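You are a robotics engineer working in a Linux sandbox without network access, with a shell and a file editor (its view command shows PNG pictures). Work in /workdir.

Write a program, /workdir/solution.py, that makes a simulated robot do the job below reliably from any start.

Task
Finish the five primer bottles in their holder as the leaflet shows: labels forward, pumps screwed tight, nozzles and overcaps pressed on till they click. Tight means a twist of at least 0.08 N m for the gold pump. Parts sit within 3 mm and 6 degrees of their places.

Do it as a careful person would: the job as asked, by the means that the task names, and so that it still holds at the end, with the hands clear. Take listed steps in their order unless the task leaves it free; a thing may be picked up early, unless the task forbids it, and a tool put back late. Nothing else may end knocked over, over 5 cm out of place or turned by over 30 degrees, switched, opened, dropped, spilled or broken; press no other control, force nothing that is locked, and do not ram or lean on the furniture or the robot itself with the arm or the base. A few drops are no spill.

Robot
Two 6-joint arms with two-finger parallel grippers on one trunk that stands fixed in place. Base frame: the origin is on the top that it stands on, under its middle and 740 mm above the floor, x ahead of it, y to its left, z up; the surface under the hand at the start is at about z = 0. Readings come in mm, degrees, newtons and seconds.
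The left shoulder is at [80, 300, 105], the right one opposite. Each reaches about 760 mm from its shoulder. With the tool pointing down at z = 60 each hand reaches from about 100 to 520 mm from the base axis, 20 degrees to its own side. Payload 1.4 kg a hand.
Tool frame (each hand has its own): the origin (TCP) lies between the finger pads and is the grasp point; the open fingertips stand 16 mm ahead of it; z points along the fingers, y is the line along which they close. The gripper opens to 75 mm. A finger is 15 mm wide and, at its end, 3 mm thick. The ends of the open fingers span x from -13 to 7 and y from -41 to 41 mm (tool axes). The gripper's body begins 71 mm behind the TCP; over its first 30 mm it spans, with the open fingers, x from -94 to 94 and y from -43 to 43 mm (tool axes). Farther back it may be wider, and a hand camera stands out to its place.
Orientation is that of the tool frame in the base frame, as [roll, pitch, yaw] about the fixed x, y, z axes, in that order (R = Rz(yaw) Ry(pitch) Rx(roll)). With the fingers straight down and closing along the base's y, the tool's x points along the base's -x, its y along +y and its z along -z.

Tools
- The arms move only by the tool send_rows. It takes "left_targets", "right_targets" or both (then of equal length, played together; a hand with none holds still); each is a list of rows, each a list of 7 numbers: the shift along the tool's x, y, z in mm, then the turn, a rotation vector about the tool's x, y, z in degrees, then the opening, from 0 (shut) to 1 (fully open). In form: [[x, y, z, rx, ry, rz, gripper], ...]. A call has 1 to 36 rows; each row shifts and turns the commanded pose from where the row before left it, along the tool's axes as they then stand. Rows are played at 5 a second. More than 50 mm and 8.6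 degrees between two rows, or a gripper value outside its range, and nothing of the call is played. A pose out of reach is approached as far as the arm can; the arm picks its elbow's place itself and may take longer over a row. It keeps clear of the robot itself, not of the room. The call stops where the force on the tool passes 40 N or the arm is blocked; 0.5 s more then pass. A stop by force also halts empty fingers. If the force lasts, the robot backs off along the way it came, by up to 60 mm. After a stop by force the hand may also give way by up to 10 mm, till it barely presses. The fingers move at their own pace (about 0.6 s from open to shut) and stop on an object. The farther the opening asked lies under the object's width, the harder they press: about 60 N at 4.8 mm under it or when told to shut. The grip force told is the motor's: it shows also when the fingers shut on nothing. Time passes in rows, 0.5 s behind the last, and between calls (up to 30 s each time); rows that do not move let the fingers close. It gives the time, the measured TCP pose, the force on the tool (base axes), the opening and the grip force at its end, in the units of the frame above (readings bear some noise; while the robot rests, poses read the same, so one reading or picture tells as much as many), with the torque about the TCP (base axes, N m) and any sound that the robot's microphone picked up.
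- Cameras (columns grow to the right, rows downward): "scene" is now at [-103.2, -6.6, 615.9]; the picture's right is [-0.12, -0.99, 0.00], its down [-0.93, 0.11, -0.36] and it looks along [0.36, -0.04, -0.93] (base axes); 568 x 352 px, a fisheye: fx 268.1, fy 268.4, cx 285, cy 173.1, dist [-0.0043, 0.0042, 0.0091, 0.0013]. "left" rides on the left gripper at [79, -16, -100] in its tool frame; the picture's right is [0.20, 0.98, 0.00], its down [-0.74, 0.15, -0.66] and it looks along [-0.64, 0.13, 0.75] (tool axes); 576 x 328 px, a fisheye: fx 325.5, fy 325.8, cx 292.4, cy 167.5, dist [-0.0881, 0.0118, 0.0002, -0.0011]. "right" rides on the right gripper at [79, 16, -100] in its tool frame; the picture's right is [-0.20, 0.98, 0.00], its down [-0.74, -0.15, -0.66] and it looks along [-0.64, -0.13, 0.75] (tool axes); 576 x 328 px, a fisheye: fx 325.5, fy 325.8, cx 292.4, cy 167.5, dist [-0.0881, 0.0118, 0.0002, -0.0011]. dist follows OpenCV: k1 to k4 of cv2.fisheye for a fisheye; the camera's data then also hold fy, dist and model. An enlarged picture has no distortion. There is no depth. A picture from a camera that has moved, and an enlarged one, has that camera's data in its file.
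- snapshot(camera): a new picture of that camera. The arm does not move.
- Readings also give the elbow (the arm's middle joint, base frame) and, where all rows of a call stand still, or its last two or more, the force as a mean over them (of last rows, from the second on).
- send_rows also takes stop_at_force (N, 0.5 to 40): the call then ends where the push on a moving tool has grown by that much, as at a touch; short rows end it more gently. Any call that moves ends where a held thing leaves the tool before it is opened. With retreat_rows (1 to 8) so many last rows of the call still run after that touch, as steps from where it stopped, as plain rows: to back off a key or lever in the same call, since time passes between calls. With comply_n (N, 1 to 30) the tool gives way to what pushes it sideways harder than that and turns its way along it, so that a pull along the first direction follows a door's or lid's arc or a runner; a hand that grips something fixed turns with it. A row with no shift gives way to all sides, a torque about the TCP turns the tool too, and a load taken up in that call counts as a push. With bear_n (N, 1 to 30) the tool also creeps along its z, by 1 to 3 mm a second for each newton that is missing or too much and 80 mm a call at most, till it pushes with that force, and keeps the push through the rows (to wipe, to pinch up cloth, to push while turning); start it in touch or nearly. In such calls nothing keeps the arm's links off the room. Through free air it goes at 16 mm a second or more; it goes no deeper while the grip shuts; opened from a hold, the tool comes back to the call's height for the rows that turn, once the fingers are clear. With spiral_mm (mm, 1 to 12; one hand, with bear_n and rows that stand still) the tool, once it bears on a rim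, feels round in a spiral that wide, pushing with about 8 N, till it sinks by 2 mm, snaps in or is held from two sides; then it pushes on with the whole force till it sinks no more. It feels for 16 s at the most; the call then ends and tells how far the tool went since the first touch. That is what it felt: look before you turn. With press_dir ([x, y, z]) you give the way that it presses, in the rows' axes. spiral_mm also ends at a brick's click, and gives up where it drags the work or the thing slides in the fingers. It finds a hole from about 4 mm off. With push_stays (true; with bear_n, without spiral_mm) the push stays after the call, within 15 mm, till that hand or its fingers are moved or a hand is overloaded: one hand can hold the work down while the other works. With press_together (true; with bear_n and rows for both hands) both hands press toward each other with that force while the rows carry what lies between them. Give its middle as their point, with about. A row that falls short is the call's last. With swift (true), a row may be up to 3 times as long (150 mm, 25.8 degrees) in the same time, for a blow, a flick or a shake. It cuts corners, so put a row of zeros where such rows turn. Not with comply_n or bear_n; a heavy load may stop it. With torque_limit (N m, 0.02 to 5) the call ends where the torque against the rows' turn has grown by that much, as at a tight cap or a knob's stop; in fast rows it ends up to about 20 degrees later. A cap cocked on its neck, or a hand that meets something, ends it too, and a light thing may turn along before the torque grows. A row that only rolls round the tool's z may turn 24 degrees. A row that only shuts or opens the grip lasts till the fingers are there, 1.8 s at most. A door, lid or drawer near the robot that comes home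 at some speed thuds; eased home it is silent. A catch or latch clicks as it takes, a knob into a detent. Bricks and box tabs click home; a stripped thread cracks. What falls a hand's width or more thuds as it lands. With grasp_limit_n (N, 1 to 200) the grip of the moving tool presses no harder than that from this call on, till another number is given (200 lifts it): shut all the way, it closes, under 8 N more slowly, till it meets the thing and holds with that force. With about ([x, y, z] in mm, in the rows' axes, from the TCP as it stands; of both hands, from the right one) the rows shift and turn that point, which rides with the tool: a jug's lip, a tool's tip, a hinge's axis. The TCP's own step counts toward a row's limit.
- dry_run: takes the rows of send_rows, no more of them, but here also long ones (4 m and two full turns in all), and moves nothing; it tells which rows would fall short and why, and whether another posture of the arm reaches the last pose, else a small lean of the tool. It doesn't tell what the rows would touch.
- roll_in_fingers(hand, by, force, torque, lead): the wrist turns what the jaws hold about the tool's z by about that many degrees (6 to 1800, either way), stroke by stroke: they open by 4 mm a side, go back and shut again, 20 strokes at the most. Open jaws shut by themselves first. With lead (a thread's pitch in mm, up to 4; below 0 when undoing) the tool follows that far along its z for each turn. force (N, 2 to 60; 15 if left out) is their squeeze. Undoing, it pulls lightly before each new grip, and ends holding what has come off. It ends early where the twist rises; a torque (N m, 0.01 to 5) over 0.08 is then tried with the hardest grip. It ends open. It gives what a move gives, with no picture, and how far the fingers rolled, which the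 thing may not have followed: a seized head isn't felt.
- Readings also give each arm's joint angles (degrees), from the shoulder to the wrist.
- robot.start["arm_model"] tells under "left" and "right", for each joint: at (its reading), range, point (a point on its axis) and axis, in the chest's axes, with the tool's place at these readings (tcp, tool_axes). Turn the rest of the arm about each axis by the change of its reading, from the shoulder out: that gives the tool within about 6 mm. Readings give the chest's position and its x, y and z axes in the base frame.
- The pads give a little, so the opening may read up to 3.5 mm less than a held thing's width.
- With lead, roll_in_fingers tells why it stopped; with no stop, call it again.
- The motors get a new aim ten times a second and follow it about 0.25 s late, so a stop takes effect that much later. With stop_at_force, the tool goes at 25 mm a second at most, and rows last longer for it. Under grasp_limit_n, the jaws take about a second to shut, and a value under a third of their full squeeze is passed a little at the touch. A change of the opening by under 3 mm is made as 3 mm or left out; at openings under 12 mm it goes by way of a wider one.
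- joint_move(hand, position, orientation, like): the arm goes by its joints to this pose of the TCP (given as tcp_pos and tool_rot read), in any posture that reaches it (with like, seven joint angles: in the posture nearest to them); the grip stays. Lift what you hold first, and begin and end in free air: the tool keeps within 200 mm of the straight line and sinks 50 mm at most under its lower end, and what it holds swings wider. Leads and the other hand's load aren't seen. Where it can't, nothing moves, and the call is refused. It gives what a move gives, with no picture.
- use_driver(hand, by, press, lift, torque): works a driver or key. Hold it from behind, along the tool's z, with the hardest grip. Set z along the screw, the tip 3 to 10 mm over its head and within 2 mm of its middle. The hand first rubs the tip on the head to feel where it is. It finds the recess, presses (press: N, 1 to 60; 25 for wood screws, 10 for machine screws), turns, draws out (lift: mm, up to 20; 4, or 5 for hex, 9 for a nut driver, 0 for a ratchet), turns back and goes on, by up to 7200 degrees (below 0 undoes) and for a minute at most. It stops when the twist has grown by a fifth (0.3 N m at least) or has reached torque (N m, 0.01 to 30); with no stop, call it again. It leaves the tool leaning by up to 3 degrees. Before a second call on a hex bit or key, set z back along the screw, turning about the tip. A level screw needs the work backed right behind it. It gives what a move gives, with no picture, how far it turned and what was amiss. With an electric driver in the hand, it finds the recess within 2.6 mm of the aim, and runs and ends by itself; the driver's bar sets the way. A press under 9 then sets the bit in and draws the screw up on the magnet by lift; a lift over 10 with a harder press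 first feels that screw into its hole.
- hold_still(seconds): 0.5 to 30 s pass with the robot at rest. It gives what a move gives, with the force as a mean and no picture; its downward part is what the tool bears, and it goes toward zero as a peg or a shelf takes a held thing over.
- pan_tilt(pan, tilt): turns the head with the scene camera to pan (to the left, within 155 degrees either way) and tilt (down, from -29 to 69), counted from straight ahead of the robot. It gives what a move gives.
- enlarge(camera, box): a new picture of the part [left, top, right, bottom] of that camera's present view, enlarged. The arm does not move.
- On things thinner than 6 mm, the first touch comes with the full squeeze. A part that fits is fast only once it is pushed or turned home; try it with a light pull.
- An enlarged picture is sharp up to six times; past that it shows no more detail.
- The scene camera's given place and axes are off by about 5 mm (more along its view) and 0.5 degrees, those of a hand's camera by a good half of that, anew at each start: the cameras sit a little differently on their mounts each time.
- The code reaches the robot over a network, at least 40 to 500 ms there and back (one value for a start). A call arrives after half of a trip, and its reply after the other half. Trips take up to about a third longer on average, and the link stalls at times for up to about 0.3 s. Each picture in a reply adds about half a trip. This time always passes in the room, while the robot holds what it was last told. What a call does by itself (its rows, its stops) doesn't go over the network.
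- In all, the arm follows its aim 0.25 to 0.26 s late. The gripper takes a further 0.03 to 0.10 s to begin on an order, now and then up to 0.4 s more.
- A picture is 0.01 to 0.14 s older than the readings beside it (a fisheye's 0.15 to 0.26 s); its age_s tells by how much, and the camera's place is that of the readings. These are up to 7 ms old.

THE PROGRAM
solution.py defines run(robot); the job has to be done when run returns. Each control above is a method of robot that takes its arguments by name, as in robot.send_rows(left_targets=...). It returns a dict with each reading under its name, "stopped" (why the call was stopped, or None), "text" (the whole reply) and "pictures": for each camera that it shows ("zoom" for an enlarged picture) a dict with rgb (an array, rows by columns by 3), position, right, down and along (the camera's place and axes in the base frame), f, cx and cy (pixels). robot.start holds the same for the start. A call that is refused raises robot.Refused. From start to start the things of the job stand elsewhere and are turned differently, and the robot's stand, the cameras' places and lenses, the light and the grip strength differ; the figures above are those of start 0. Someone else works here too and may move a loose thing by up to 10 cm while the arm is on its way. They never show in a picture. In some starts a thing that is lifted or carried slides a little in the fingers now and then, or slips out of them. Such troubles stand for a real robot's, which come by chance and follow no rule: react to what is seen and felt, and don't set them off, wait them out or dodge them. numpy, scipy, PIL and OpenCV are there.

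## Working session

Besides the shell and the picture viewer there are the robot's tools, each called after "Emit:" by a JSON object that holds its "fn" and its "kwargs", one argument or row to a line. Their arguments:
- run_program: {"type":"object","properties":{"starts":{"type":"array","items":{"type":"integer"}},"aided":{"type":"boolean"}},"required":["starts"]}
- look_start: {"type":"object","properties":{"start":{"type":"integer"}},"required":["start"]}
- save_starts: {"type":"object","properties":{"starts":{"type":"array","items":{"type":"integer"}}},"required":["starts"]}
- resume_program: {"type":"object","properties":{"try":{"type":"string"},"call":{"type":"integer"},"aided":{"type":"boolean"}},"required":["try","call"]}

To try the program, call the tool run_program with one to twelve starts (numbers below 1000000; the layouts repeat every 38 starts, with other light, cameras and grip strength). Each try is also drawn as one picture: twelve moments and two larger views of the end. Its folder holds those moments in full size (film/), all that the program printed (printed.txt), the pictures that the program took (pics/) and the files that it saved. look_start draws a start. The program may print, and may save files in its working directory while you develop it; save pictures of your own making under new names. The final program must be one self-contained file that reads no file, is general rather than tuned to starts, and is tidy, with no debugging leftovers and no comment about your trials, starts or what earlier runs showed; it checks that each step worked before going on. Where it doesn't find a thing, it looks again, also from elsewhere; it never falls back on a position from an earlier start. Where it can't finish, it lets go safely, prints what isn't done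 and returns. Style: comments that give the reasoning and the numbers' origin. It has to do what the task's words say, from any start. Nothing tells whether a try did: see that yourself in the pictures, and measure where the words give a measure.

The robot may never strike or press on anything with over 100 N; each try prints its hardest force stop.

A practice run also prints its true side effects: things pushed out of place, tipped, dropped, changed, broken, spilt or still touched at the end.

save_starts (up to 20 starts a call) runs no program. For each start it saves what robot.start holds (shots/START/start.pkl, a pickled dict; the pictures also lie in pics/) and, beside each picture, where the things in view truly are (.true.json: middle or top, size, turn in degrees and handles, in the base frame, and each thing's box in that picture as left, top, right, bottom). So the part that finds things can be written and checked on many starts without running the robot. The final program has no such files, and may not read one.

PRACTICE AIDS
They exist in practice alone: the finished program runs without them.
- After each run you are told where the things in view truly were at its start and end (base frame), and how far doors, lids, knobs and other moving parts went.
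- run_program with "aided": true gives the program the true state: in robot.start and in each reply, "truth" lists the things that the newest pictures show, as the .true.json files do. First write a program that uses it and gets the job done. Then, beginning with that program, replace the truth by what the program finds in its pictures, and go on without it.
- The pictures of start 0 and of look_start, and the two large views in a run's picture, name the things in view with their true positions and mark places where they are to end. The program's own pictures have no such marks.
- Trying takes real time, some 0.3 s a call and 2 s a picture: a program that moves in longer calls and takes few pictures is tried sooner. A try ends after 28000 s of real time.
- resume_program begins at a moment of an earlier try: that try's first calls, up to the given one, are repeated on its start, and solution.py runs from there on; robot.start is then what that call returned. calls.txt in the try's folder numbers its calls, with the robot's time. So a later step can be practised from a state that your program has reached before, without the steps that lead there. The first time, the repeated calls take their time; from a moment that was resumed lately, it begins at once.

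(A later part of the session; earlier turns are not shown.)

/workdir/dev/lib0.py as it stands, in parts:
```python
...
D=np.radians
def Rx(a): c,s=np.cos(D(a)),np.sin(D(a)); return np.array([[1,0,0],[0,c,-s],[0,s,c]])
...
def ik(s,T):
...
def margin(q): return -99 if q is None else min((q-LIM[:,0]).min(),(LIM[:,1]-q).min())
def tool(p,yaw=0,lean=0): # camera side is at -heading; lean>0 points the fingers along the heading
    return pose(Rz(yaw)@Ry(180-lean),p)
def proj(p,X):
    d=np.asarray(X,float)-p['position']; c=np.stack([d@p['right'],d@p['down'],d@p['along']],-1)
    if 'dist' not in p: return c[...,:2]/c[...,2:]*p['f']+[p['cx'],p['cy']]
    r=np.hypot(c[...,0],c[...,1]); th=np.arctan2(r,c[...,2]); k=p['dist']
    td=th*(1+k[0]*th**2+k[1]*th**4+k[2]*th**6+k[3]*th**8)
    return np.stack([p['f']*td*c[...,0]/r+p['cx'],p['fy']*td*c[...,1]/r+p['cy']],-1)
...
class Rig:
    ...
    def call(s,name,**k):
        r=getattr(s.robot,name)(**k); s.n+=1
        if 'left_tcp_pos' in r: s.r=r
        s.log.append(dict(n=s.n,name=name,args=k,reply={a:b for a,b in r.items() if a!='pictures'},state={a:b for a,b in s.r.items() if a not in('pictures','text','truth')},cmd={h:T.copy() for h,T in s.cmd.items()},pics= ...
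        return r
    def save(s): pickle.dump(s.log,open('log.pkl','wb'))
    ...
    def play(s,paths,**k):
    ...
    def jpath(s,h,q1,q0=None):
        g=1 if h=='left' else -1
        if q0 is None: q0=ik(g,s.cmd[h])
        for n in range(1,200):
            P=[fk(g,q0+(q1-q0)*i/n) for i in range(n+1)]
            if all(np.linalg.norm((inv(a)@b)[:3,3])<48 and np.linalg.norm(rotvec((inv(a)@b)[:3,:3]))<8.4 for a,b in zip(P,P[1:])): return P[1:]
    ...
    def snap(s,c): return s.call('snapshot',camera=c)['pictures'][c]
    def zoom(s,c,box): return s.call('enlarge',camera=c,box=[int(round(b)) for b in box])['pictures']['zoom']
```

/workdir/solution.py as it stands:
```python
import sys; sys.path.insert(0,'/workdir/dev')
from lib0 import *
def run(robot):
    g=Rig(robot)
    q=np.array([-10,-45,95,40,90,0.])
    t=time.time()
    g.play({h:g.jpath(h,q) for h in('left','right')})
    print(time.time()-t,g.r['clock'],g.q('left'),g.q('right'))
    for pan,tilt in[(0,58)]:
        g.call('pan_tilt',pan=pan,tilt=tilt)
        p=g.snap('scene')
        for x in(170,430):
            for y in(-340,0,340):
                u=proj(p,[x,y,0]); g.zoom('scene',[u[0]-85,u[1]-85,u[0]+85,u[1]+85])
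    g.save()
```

Emit:
{"fn": "run_program", "kwargs": {
  "starts": [0,1,2,3,4,5],
  "aided": true
}}

```text
start 0: the program ran to its end; ended at 9 s after 9 calls; force stops 0; side effects: none; picture: runs/005_start0/film.png
truly, at the start (base frame, mm): green primer bottle middle [292.0, 362.0, 38.0], turned 12.0 degrees; yellow primer bottle middle [423.0, 209.0, 38.0], turned 169.0 degrees; orange primer bottle middle [285.0, 285.0, 38.0], turned 2.0 degrees; pink primer bottle middle [209.0, 177.0, 38.0], turned -145.0 degrees; purple primer bottle middle [417.0, -66.0, 38.0], turned 22.0 degrees; gold pump middle [429.0, -19.0, 13.0], turned 13.0 degrees; white nozzle middle [213.0, 310.0, 7.0], turned -11.0 degrees; round overcap middle [145.0, -9.0, 15.0], turned -153.0 degrees; gold pump middle [483.0, -159.0, 12.0], turned 132.0 degrees; round overcap middle [172.0, -327.0, 15.0], turned -60.0 degrees; gold pump middle [150.0, -191.0, 12.0], turned 175.0 degrees; round overcap middle [317.0, -298.0, 15.0], turned -124.0 degrees; gold pump middle [529.0, -294.0, 12.0], turned -41.0 degrees; round overcap middle [238.0, -41.0, 15.0], turned -56.0 degrees; gold pump middle [240.0, -294.0, 12.0], turned -46.0 degrees; white nozzle middle [359.0, 227.0, 7.0], turned -113.0 degrees
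truly, at the end (base frame, mm): green primer bottle middle [292.0, 362.0, 38.0], turned 12.0 degrees; yellow primer bottle middle [423.0, 209.0, 38.0], turned 169.0 degrees; orange primer bottle middle [285.0, 285.0, 38.0], turned 2.0 degrees; pink primer bottle middle [209.0, 177.0, 38.0], turned -145.0 degrees; purple primer bottle middle [417.0, -66.0, 38.0], turned 22.0 degrees; gold pump middle [429.0, -19.0, 13.0], turned 13.0 degrees; white nozzle middle [213.0, 310.0, 7.0], turned -11.0 degrees; round overcap middle [145.0, -9.0, 15.0], turned -153.0 degrees; gold pump middle [483.0, -159.0, 12.0], turned 132.0 degrees; white nozzle middle [230.0, 103.0, 7.0], turned -93.0 degrees; round overcap middle [172.0, -327.0, 15.0], turned -60.0 degrees; gold pump middle [150.0, -191.0, 12.0], turned 175.0 degrees; white nozzle middle [104.0, -122.0, 7.0], turned -68.0 degrees; round overcap middle [317.0, -298.0, 15.0], turned -124.0 degrees; gold pump middle [529.0, -294.0, 12.0], turned -41.0 degrees; white nozzle middle [155.0, 161.0, 7.0], turned 89.0 degrees
2.7705187797546387 3.3 [-10.  -44.   93.7  40.4  90.2   0. ] [-12.8 -44.8  94.8  40.4  87.    0.1]

start 1: the program ran to its end; ended at 6 s after 9 calls; force stops 0; side effects: none; picture: runs/005_start1/film.png
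truly, at the start (base frame, mm): green primer bottle middle [385.0, 267.0, 38.0], turned 159.0 degrees; yellow primer bottle middle [457.0, 328.0, 38.0], turned -82.0 degrees; orange primer bottle middle [425.0, 185.0, 38.0], turned -35.0 degrees; pink primer bottle middle [93.0, 152.0, 38.0], turned 128.0 degrees; purple primer bottle middle [476.0, 42.0, 38.0], turned 66.0 degrees; gold pump middle [454.0, -131.0, 12.0], turned 80.0 degrees; round overcap middle [308.0, -248.0, 15.0], turned 113.0 degrees; gold pump middle [260.0, -140.0, 13.0], turned -40.0 degrees; round overcap middle [250.0, -298.0, 15.0], turned 162.0 degrees; gold pump middle [530.0, -260.0, 12.0], turned 83.0 degrees; white nozzle middle [280.0, 313.0, 7.0], turned -40.0 degrees; round overcap middle [426.0, -77.0, 15.0], turned 116.0 degrees; gold pump middle [386.0, 83.0, 12.0], turned -161.0 degrees; round overcap middle [421.0, -6.0, 15.0], turned -169.0 degrees; gold pump middle [168.0, -94.0, 12.0], turned -75.0 degrees; white nozzle middle [370.0, 173.0, 7.0], turned 48.0 degrees
truly, at the end (base frame, mm): green primer bottle middle [385.0, 267.0, 38.0], turned 159.0 degrees; yellow primer bottle middle [457.0, 328.0, 38.0], turned -82.0 degrees; orange primer bottle middle [425.0, 185.0, 38.0], turned -35.0 degrees; pink primer bottle middle [93.0, 152.0, 38.0], turned 128.0 degrees; purple primer bottle middle [476.0, 42.0, 38.0], turned 66.0 degrees; gold pump middle [454.0, -131.0, 12.0], turned 80.0 degrees; round overcap middle [308.0, -248.0, 15.0], turned 113.0 degrees; gold pump middle [260.0, -140.0, 13.0], turned -40.0 degrees; white nozzle middle [68.0, -62.0, 7.0], turned -91.0 degrees; round overcap middle [250.0, -298.0, 15.0], turned 162.0 degrees; gold pump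 middle [530.0, -260.0, 12.0], turned 83.0 degrees; white nozzle middle [280.0, 313.0, 7.0], turned -40.0 degrees; round overcap middle [426.0, -77.0, 15.0], turned 116.0 degrees; gold pump middle [386.0, 83.0, 12.0], turned -161.0 degrees; white nozzle middle [212.0, 131.0, 7.0], turned 156.0 degrees; round overcap middle [421.0, -6.0, 15.0], turned -169.0 degrees
2.725428581237793 3.0 [ -9.  -44.7  94.6  40.2  91.5  -0.9] [-11.  -44.8  94.8  40.3  89.2  -0.1]

start 2: the program ran to its end; ended at 6 s after 9 calls; force stops 0; side effects: none; picture: runs/005_start2/film.png
truly, at the start (base frame, mm): green primer bottle middle [221.0, 301.0, 38.0], turned -141.0 degrees; yellow primer bottle middle [354.0, 171.0, 38.0], turned -74.0 degrees; orange primer bottle middle [169.0, 143.0, 38.0], turned -46.0 degrees; pink primer bottle middle [380.0, 93.0, 38.0], turned 50.0 degrees; purple primer bottle middle [168.0, 54.0, 38.0], turned 17.0 degrees; gold pump middle [171.0, -92.0, 12.0], turned 144.0 degrees; white nozzle middle [358.0, -38.0, 7.0], turned 173.0 degrees; round overcap middle [134.0, -428.0, 15.0], turned 128.0 degrees; gold pump middle [273.0, -452.0, 12.0], turned -38.0 degrees; white nozzle middle [473.0, -63.0, 7.0], turned -166.0 degrees; round overcap middle [514.0, -345.0, 15.0], turned 165.0 degrees; gold pump middle [160.0, -288.0, 12.0], turned 125.0 degrees; white nozzle middle [421.0, -144.0, 7.0], turned 167.0 degrees; round overcap middle [416.0, -188.0, 15.0], turned 153.0 degrees; gold pump middle [298.0, -218.0, 21.0], turned -153.0 degrees; round overcap middle [504.0, -217.0, 15.0], turned 91.0 degrees
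truly, at the end (base frame, mm): green primer bottle middle [221.0, 301.0, 38.0], turned -141.0 degrees; yellow primer bottle middle [354.0, 171.0, 38.0], turned -74.0 degrees; orange primer bottle middle [169.0, 143.0, 38.0], turned -46.0 degrees; pink primer bottle middle [380.0, 93.0, 38.0], turned 50.0 degrees; purple primer bottle middle [168.0, 54.0, 38.0], turned 17.0 degrees; gold pump middle [171.0, -92.0, 12.0], turned 144.0 degrees; round overcap middle [134.0, -428.0, 15.0], turned 128.0 degrees; gold pump middle [273.0, -452.0, 12.0], turned -38.0 degrees; white nozzle middle [473.0, -63.0, 7.0], turned -166.0 degrees; round overcap middle [514.0, -345.0, 15.0], turned 165.0 degrees; gold pump middle [160.0, -288.0, 12.0], turned 125.0 degrees; round overcap middle [416.0, -188.0, 15.0], turned 153.0 degrees; gold pump middle [298.0, -218.0, 21.0], turned -153.0 degrees; round overcap middle [504.0, -217.0, 15.0], turned 91.0 degrees; gold pump middle [343.0, -125.0, 12.0], turned 173.0 degrees; round overcap middle [524.0, -452.0, 15.0], turned 52.0 degrees
2.476111888885498 3.0 [-10.1 -45.6  95.7  39.9  90.    0. ] [-11.  -44.9  94.9  40.5  88.5   0.2]

start 3: the program ran to its end; ended at 9 s after 9 calls; force stops 0; side effects: none; picture: runs/005_start3/film.png
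truly, at the start (base frame, mm): green primer bottle middle [353.0, 171.0, 38.0], turned -96.0 degrees; yellow primer bottle middle [298.0, 418.0, 38.0], turned 23.0 degrees; orange primer bottle middle [253.0, 286.0, 38.0], turned 59.0 degrees; pink primer bottle middle [385.0, 474.0, 38.0], turned 74.0 degrees; purple primer bottle middle [287.0, 349.0, 38.0], turned 24.0 degrees; gold pump middle [111.0, -159.0, 12.0], turned -149.0 degrees; white nozzle middle [442.0, 332.0, 7.0], turned -26.0 degrees; round overcap middle [136.0, -220.0, 15.0], turned 128.0 degrees; gold pump middle [411.0, 98.0, 12.0], turned -89.0 degrees; round overcap middle [533.0, -178.0, 15.0], turned 44.0 degrees; gold pump middle [169.0, -47.0, 12.0], turned 115.0 degrees; round overcap middle [361.0, -350.0, 15.0], turned -160.0 degrees; gold pump middle [506.0, -72.0, 13.0], turned 82.0 degrees; round overcap middle [447.0, -26.0, 15.0], turned -116.0 degrees; gold pump middle [434.0, -267.0, 13.0], turned 48.0 degrees; white nozzle middle [404.0, 146.0, 7.0], turned -177.0 degrees
truly, at the end (base frame, mm): green primer bottle middle [353.0, 171.0, 38.0], turned -96.0 degrees; yellow primer bottle middle [298.0, 418.0, 38.0], turned 23.0 degrees; orange primer bottle middle [253.0, 286.0, 38.0], turned 59.0 degrees; pink primer bottle middle [385.0, 474.0, 38.0], turned 74.0 degrees; purple primer bottle middle [287.0, 349.0, 38.0], turned 24.0 degrees; gold pump middle [111.0, -159.0, 12.0], turned -149.0 degrees; white nozzle middle [442.0, 332.0, 7.0], turned -26.0 degrees; round overcap middle [136.0, -220.0, 15.0], turned 128.0 degrees; gold pump middle [411.0, 98.0, 12.0], turned -89.0 degrees; white nozzle middle [239.0, 117.0, 7.0], turned 127.0 degrees; round overcap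 middle [533.0, -178.0, 15.0], turned 44.0 degrees; gold pump middle [169.0, -47.0, 12.0], turned 115.0 degrees; round overcap middle [361.0, -350.0, 15.0], turned -160.0 degrees; gold pump middle [506.0, -72.0, 13.0], turned 82.0 degrees; white nozzle middle [185.0, 234.0, 7.0], turned -95.0 degrees; round overcap middle [447.0, -26.0, 15.0], turned -116.0 degrees
2.8045153617858887 3.6 [ -9.1 -44.6  94.1  40.6  91.1  -0.1] [ -8.2 -45.1  95.   40.1  91.9  -0.3]

start 4: the program ran to its end; ended at 5 s after 9 calls; force stops 0; side effects: none; picture: runs/005_start4/film.png
truly, at the start (base frame, mm): green primer bottle middle [325.0, 449.0, 38.0], turned -85.0 degrees; yellow primer bottle middle [284.0, 508.0, 38.0], turned 161.0 degrees; orange primer bottle middle [465.0, 311.0, 38.0], turned 64.0 degrees; pink primer bottle middle [28.0, 477.0, 38.0], turned 12.0 degrees; purple primer bottle middle [362.0, 528.0, 38.0], turned 25.0 degrees; gold pump middle [406.0, 291.0, 12.0], turned -38.0 degrees; white nozzle middle [210.0, 376.0, 7.0], turned -67.0 degrees; round overcap middle [347.0, 30.0, 15.0], turned 135.0 degrees; gold pump middle [306.0, -209.0, 12.0], turned 177.0 degrees; white nozzle middle [474.0, 384.0, 7.0], turned -128.0 degrees; round overcap middle [468.0, 156.0, 15.0], turned 46.0 degrees; gold pump middle [137.0, 12.0, 12.0], turned -176.0 degrees; white nozzle middle [115.0, 105.0, 7.0], turned 10.0 degrees; round overcap middle [410.0, 134.0, 15.0], turned 33.0 degrees; gold pump middle [265.0, 41.0, 12.0], turned -154.0 degrees; white nozzle middle [476.0, 54.0, 7.0], turned -26.0 degrees
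truly, at the end (base frame, mm): green primer bottle middle [325.0, 449.0, 38.0], turned -85.0 degrees; yellow primer bottle middle [284.0, 508.0, 38.0], turned 161.0 degrees; orange primer bottle middle [465.0, 311.0, 38.0], turned 64.0 degrees; pink primer bottle middle [28.0, 477.0, 38.0], turned 12.0 degrees; purple primer bottle middle [362.0, 528.0, 38.0], turned 25.0 degrees; gold pump middle [406.0, 291.0, 12.0], turned -38.0 degrees; white nozzle middle [210.0, 376.0, 7.0], turned -67.0 degrees; round overcap middle [347.0, 30.0, 15.0], turned 135.0 degrees; gold pump middle [306.0, -209.0, 12.0], turned 177.0 degrees; white nozzle middle [474.0, 384.0, 7.0], turned -128.0 degrees; round overcap middle [468.0, 156.0, 15.0], turned 46.0 degrees; gold pump middle [137.0, 12.0, 12.0], turned -176.0 degrees; white nozzle middle [115.0, 105.0, 7.0], turned 10.0 degrees; round overcap middle [410.0, 134.0, 15.0], turned 33.0 degrees; gold pump middle [265.0, 41.0, 12.0], turned -154.0 degrees; white nozzle middle [476.0, 54.0, 7.0], turned -26.0 degrees
3.095292568206787 3.1 [-11.  -45.4  95.   40.4  89.   -0.1] [ -8.6 -45.   94.3  40.4  91.5  -0.2]

start 5: the program ran to its end; ended at 5 s after 9 calls; force stops 0; side effects: none; picture: runs/005_start5/film.png
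truly, at the start (base frame, mm): green primer bottle middle [203.0, 73.0, 38.0], turned -80.0 degrees; yellow primer bottle middle [421.0, 75.0, 38.0], turned 90.0 degrees; orange primer bottle middle [481.0, 66.0, 38.0], turned 123.0 degrees; pink primer bottle middle [441.0, 182.0, 38.0], turned -126.0 degrees; purple primer bottle middle [445.0, 282.0, 38.0], turned -96.0 degrees; gold pump middle [469.0, -315.0, 13.0], turned 5.0 degrees; white nozzle middle [368.0, 333.0, 7.0], turned 136.0 degrees; round overcap middle [186.0, -77.0, 15.0], turned 100.0 degrees; gold pump middle [395.0, -32.0, 12.0], turned -6.0 degrees; white nozzle middle [225.0, 246.0, 7.0], turned 37.0 degrees; round overcap middle [263.0, -319.0, 15.0], turned -47.0 degrees; gold pump middle [567.0, -330.0, 12.0], turned 1.0 degrees; white nozzle middle [376.0, -122.0, 7.0], turned 82.0 degrees; round overcap middle [304.0, -396.0, 15.0], turned 24.0 degrees; gold pump middle [462.0, -103.0, 12.0], turned 108.0 degrees; white nozzle middle [248.0, -175.0, 7.0], turned -2.0 degrees
truly, at the end (base frame, mm): green primer bottle middle [203.0, 73.0, 38.0], turned -80.0 degrees; yellow primer bottle middle [421.0, 75.0, 38.0], turned 90.0 degrees; orange primer bottle middle [481.0, 66.0, 38.0], turned 123.0 degrees; pink primer bottle middle [441.0, 182.0, 38.0], turned -126.0 degrees; purple primer bottle middle [445.0, 282.0, 38.0], turned -96.0 degrees; gold pump middle [469.0, -315.0, 13.0], turned 5.0 degrees; white nozzle middle [368.0, 333.0, 7.0], turned 136.0 degrees; round overcap middle [186.0, -77.0, 15.0], turned 100.0 degrees; gold pump middle [395.0, -32.0, 12.0], turned -6.0 degrees; white nozzle middle [225.0, 246.0, 7.0], turned 37.0 degrees; round overcap middle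 [263.0, -319.0, 15.0], turned -47.0 degrees; gold pump middle [567.0, -330.0, 12.0], turned 1.0 degrees; round overcap middle [304.0, -396.0, 15.0], turned 24.0 degrees; gold pump middle [462.0, -103.0, 12.0], turned 108.0 degrees; round overcap middle [394.0, -329.0, 15.0], turned -98.0 degrees; gold pump middle [297.0, -190.0, 12.0], turned 69.0 degrees
2.344710350036621 3.1 [ -9.7 -44.7  94.5  40.5  90.2  -0.1] [-10.6 -44.8  94.8  40.4  89.4  -0.4]
```

```bash
cd /workdir; ls -ld --time-style=full-iso runs/*/log.pkl runs/*/solution.py | tail -16
```

```text
-rw-r--r-- 1 agent agent   608 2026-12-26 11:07:07.640773032 +0000 runs/003_start0/solution.py
-rw-r--r-- 1 agent agent  1490 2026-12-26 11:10:40.237484320 +0000 runs/004_start0/solution.py
-rw-r--r-- 1 agent agent 34193 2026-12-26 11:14:38.077288814 +0000 runs/005_start0/log.pkl
-rw-r--r-- 1 agent agent   530 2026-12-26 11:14:20.084536467 +0000 runs/005_start0/solution.py
-rw-r--r-- 1 agent agent 34203 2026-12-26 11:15:02.299386950 +0000 runs/005_start1/log.pkl
-rw-r--r-- 1 agent agent   530 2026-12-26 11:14:50.014726553 +0000 runs/005_start1/solution.py
-rw-r--r-- 1 agent agent 34208 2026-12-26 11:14:35.292200430 +0000 runs/005_start2/log.pkl
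-rw-r--r-- 1 agent agent   530 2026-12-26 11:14:20.157965262 +0000 runs/005_start2/solution.py
-rw-r--r-- 1 agent agent 34195 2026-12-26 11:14:38.041441696 +0000 runs/005_start3/log.pkl
-rw-r--r-- 1 agent agent   530 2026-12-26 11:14:20.001559781 +0000 runs/005_start3/solution.py
-rw-r--r-- 1 agent agent 34210 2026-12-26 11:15:02.278027352 +0000 runs/005_start4/log.pkl
-rw-r--r-- 1 agent agent   530 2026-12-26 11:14:50.090429978 +0000 runs/005_start4/solution.py
-rw-r--r-- 1 agent agent 34212 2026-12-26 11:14:34.773540311 +0000 runs/005_start5/log.pkl
-rw-r--r-- 1 agent agent   530 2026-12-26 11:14:20.968850784 +0000 runs/005_start5/solution.py
```

```bash
cd /workdir; ls runs/005_start4/pics; python3 -c "
import cv2,numpy as np
d='runs/005_start4/pics/'
a=[cv2.imread(d+'%03d_zoom.png'%i) for i in (9,8,7,6,5,4)]
im=np.vstack([np.hstack(a[:3]),np.hstack(a[3:])])
cv2.imwrite('pics/a.png',im)
cv2.imwrite('pics/b.png',np.hstack([cv2.imread('runs/005_start%d/pics/003_scene.png'%i) for i in(2,4)]))
"
```

```text
000_left.json
000_left.png
000_right.json
000_right.png
000_scene.json
000_scene.png
003_scene.json
003_scene.png
004_zoom.json
004_zoom.png
005_zoom.json
005_zoom.png
006_zoom.json
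006_zoom.png
007_zoom.json
007_zoom.png
008_zoom.json
008_zoom.png
009_zoom.json
009_zoom.png
```

View /workdir/pics/a.png

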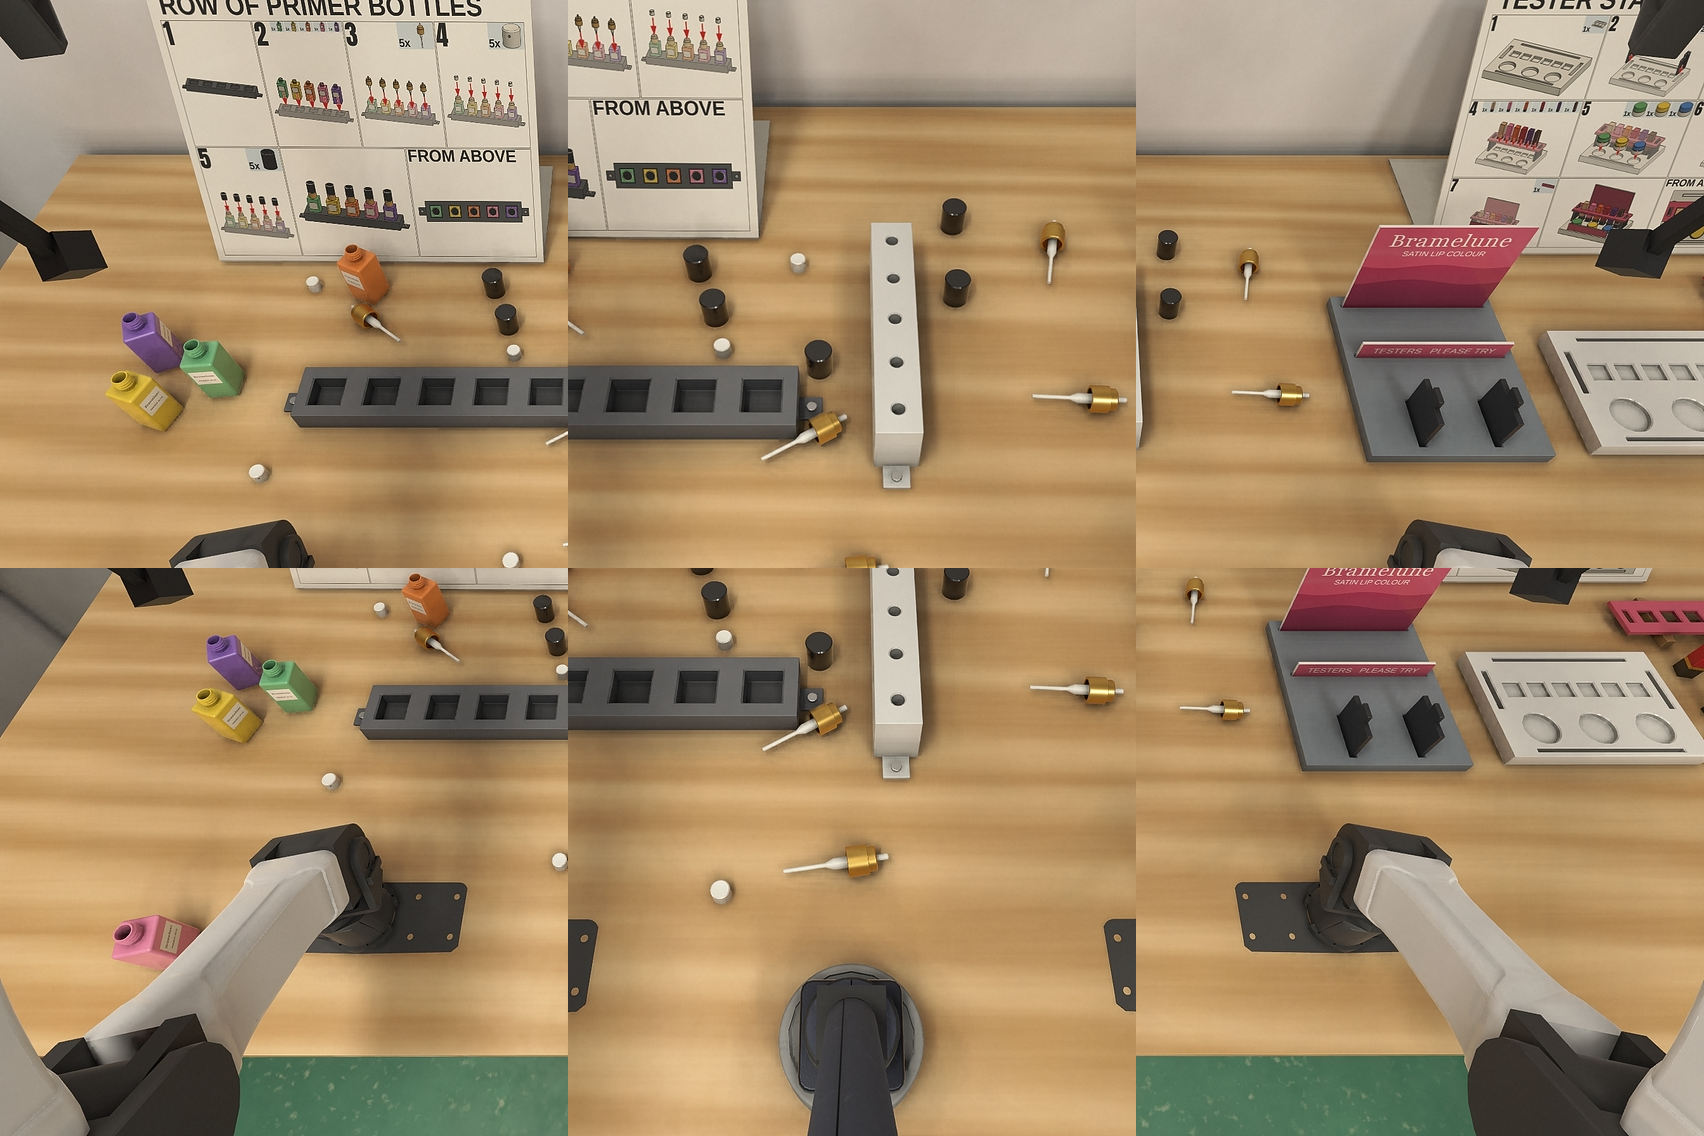

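View /workdir/pics/b.png

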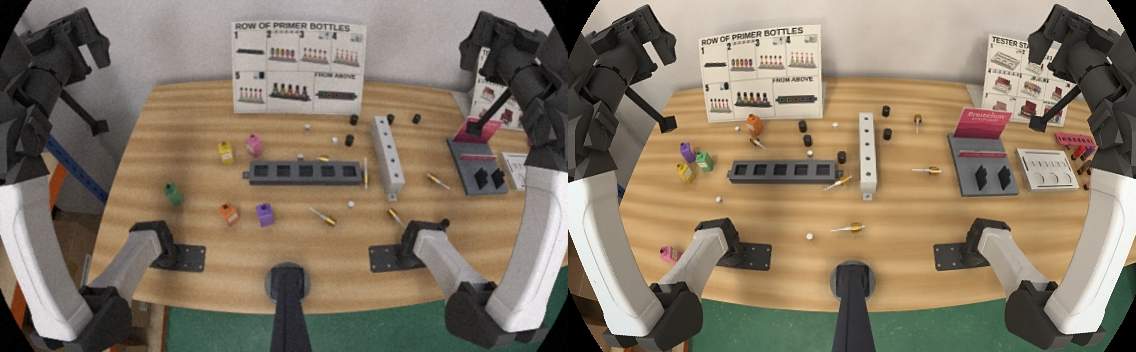

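```bash
cd /workdir; cat > solution.py <<'E'
import sys; sys.path.insert(0,'/workdir/dev')
from lib0 import *
HC={0:(305,0),1:(305,20),2:(305,-60),3:(305,80)}
def run(robot):
    g=Rig(robot)
    park=np.array([-10,-45,95,40,90,0.])
    g.play({h:g.jpath(h,park) for h in('left','right')})
    g.call('pan_tilt',pan=0,tilt=58)
    p=g.snap('scene')
    # rough holder middle: the largest grey-blue blob on the bench
    xs,ys=np.meshgrid(np.arange(240,380,2.),np.arange(-380,380,2.),indexing='ij')
    uv=proj(p,np.stack([xs,ys,xs*0+22],-1)).astype(np.float32)
    top=cv2.remap(p['rgb'],uv[...,0],uv[...,1],1).astype(np.float32)
    m=(top[...,0]<np.median(top[...,0])*.65).astype(np.float32)
    sc=cv2.blur(m,(145,26),borderType=cv2.BORDER_CONSTANT); i,j=np.unravel_index(sc.argmax(),sc.shape); c=np.array([xs[i,j],ys[i,j],25]); print(c)
    u=proj(p,c); g.zoom('scene',[u[0]-65,u[1]-65,u[0]+65,u[1]+65])
    rng=np.random.default_rng(1)
    for h,s in(('left',1),('right',-1)):
        n=0
        while n<22:
            yaw=rng.uniform(-150,150); lean=rng.uniform(-25,70); roll=rng.uniform(-15,15)
            T=tool(c+[rng.uniform(-130,80),rng.uniform(-130,130)+60*s,rng.uniform(95,200)],yaw,lean); T[:3,:3]=T[:3,:3]@Rx(roll)
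            q=ik(s,T)
            if margin(q)<4: continue
            cam=T@[79,-16*s,-100,1]; d=c-cam[:3]; d/=np.linalg.norm(d); a=T[:3,:3]@[-.64,.13*s,.75]; dn=T[:3,:3]@[-.74,.15*s,-.66]
            if d@a<np.cos(D(28)) or d@dn>0.03 or cam[2]<140 or cam[0]>480 or (T@[-44,0,-120,1])[0]>480: continue
            n+=1
            g.play({h:g.jpath(h,q)})
            print(h,np.round(q,1),np.round(g.q(h)-q,1))
            g.snap(h)
            if n%4==0: g.zoom(h,[200,40,380,220])
        g.play({h:g.jpath(h,park)})
    g.save()
E
```

```text
(no output)
```

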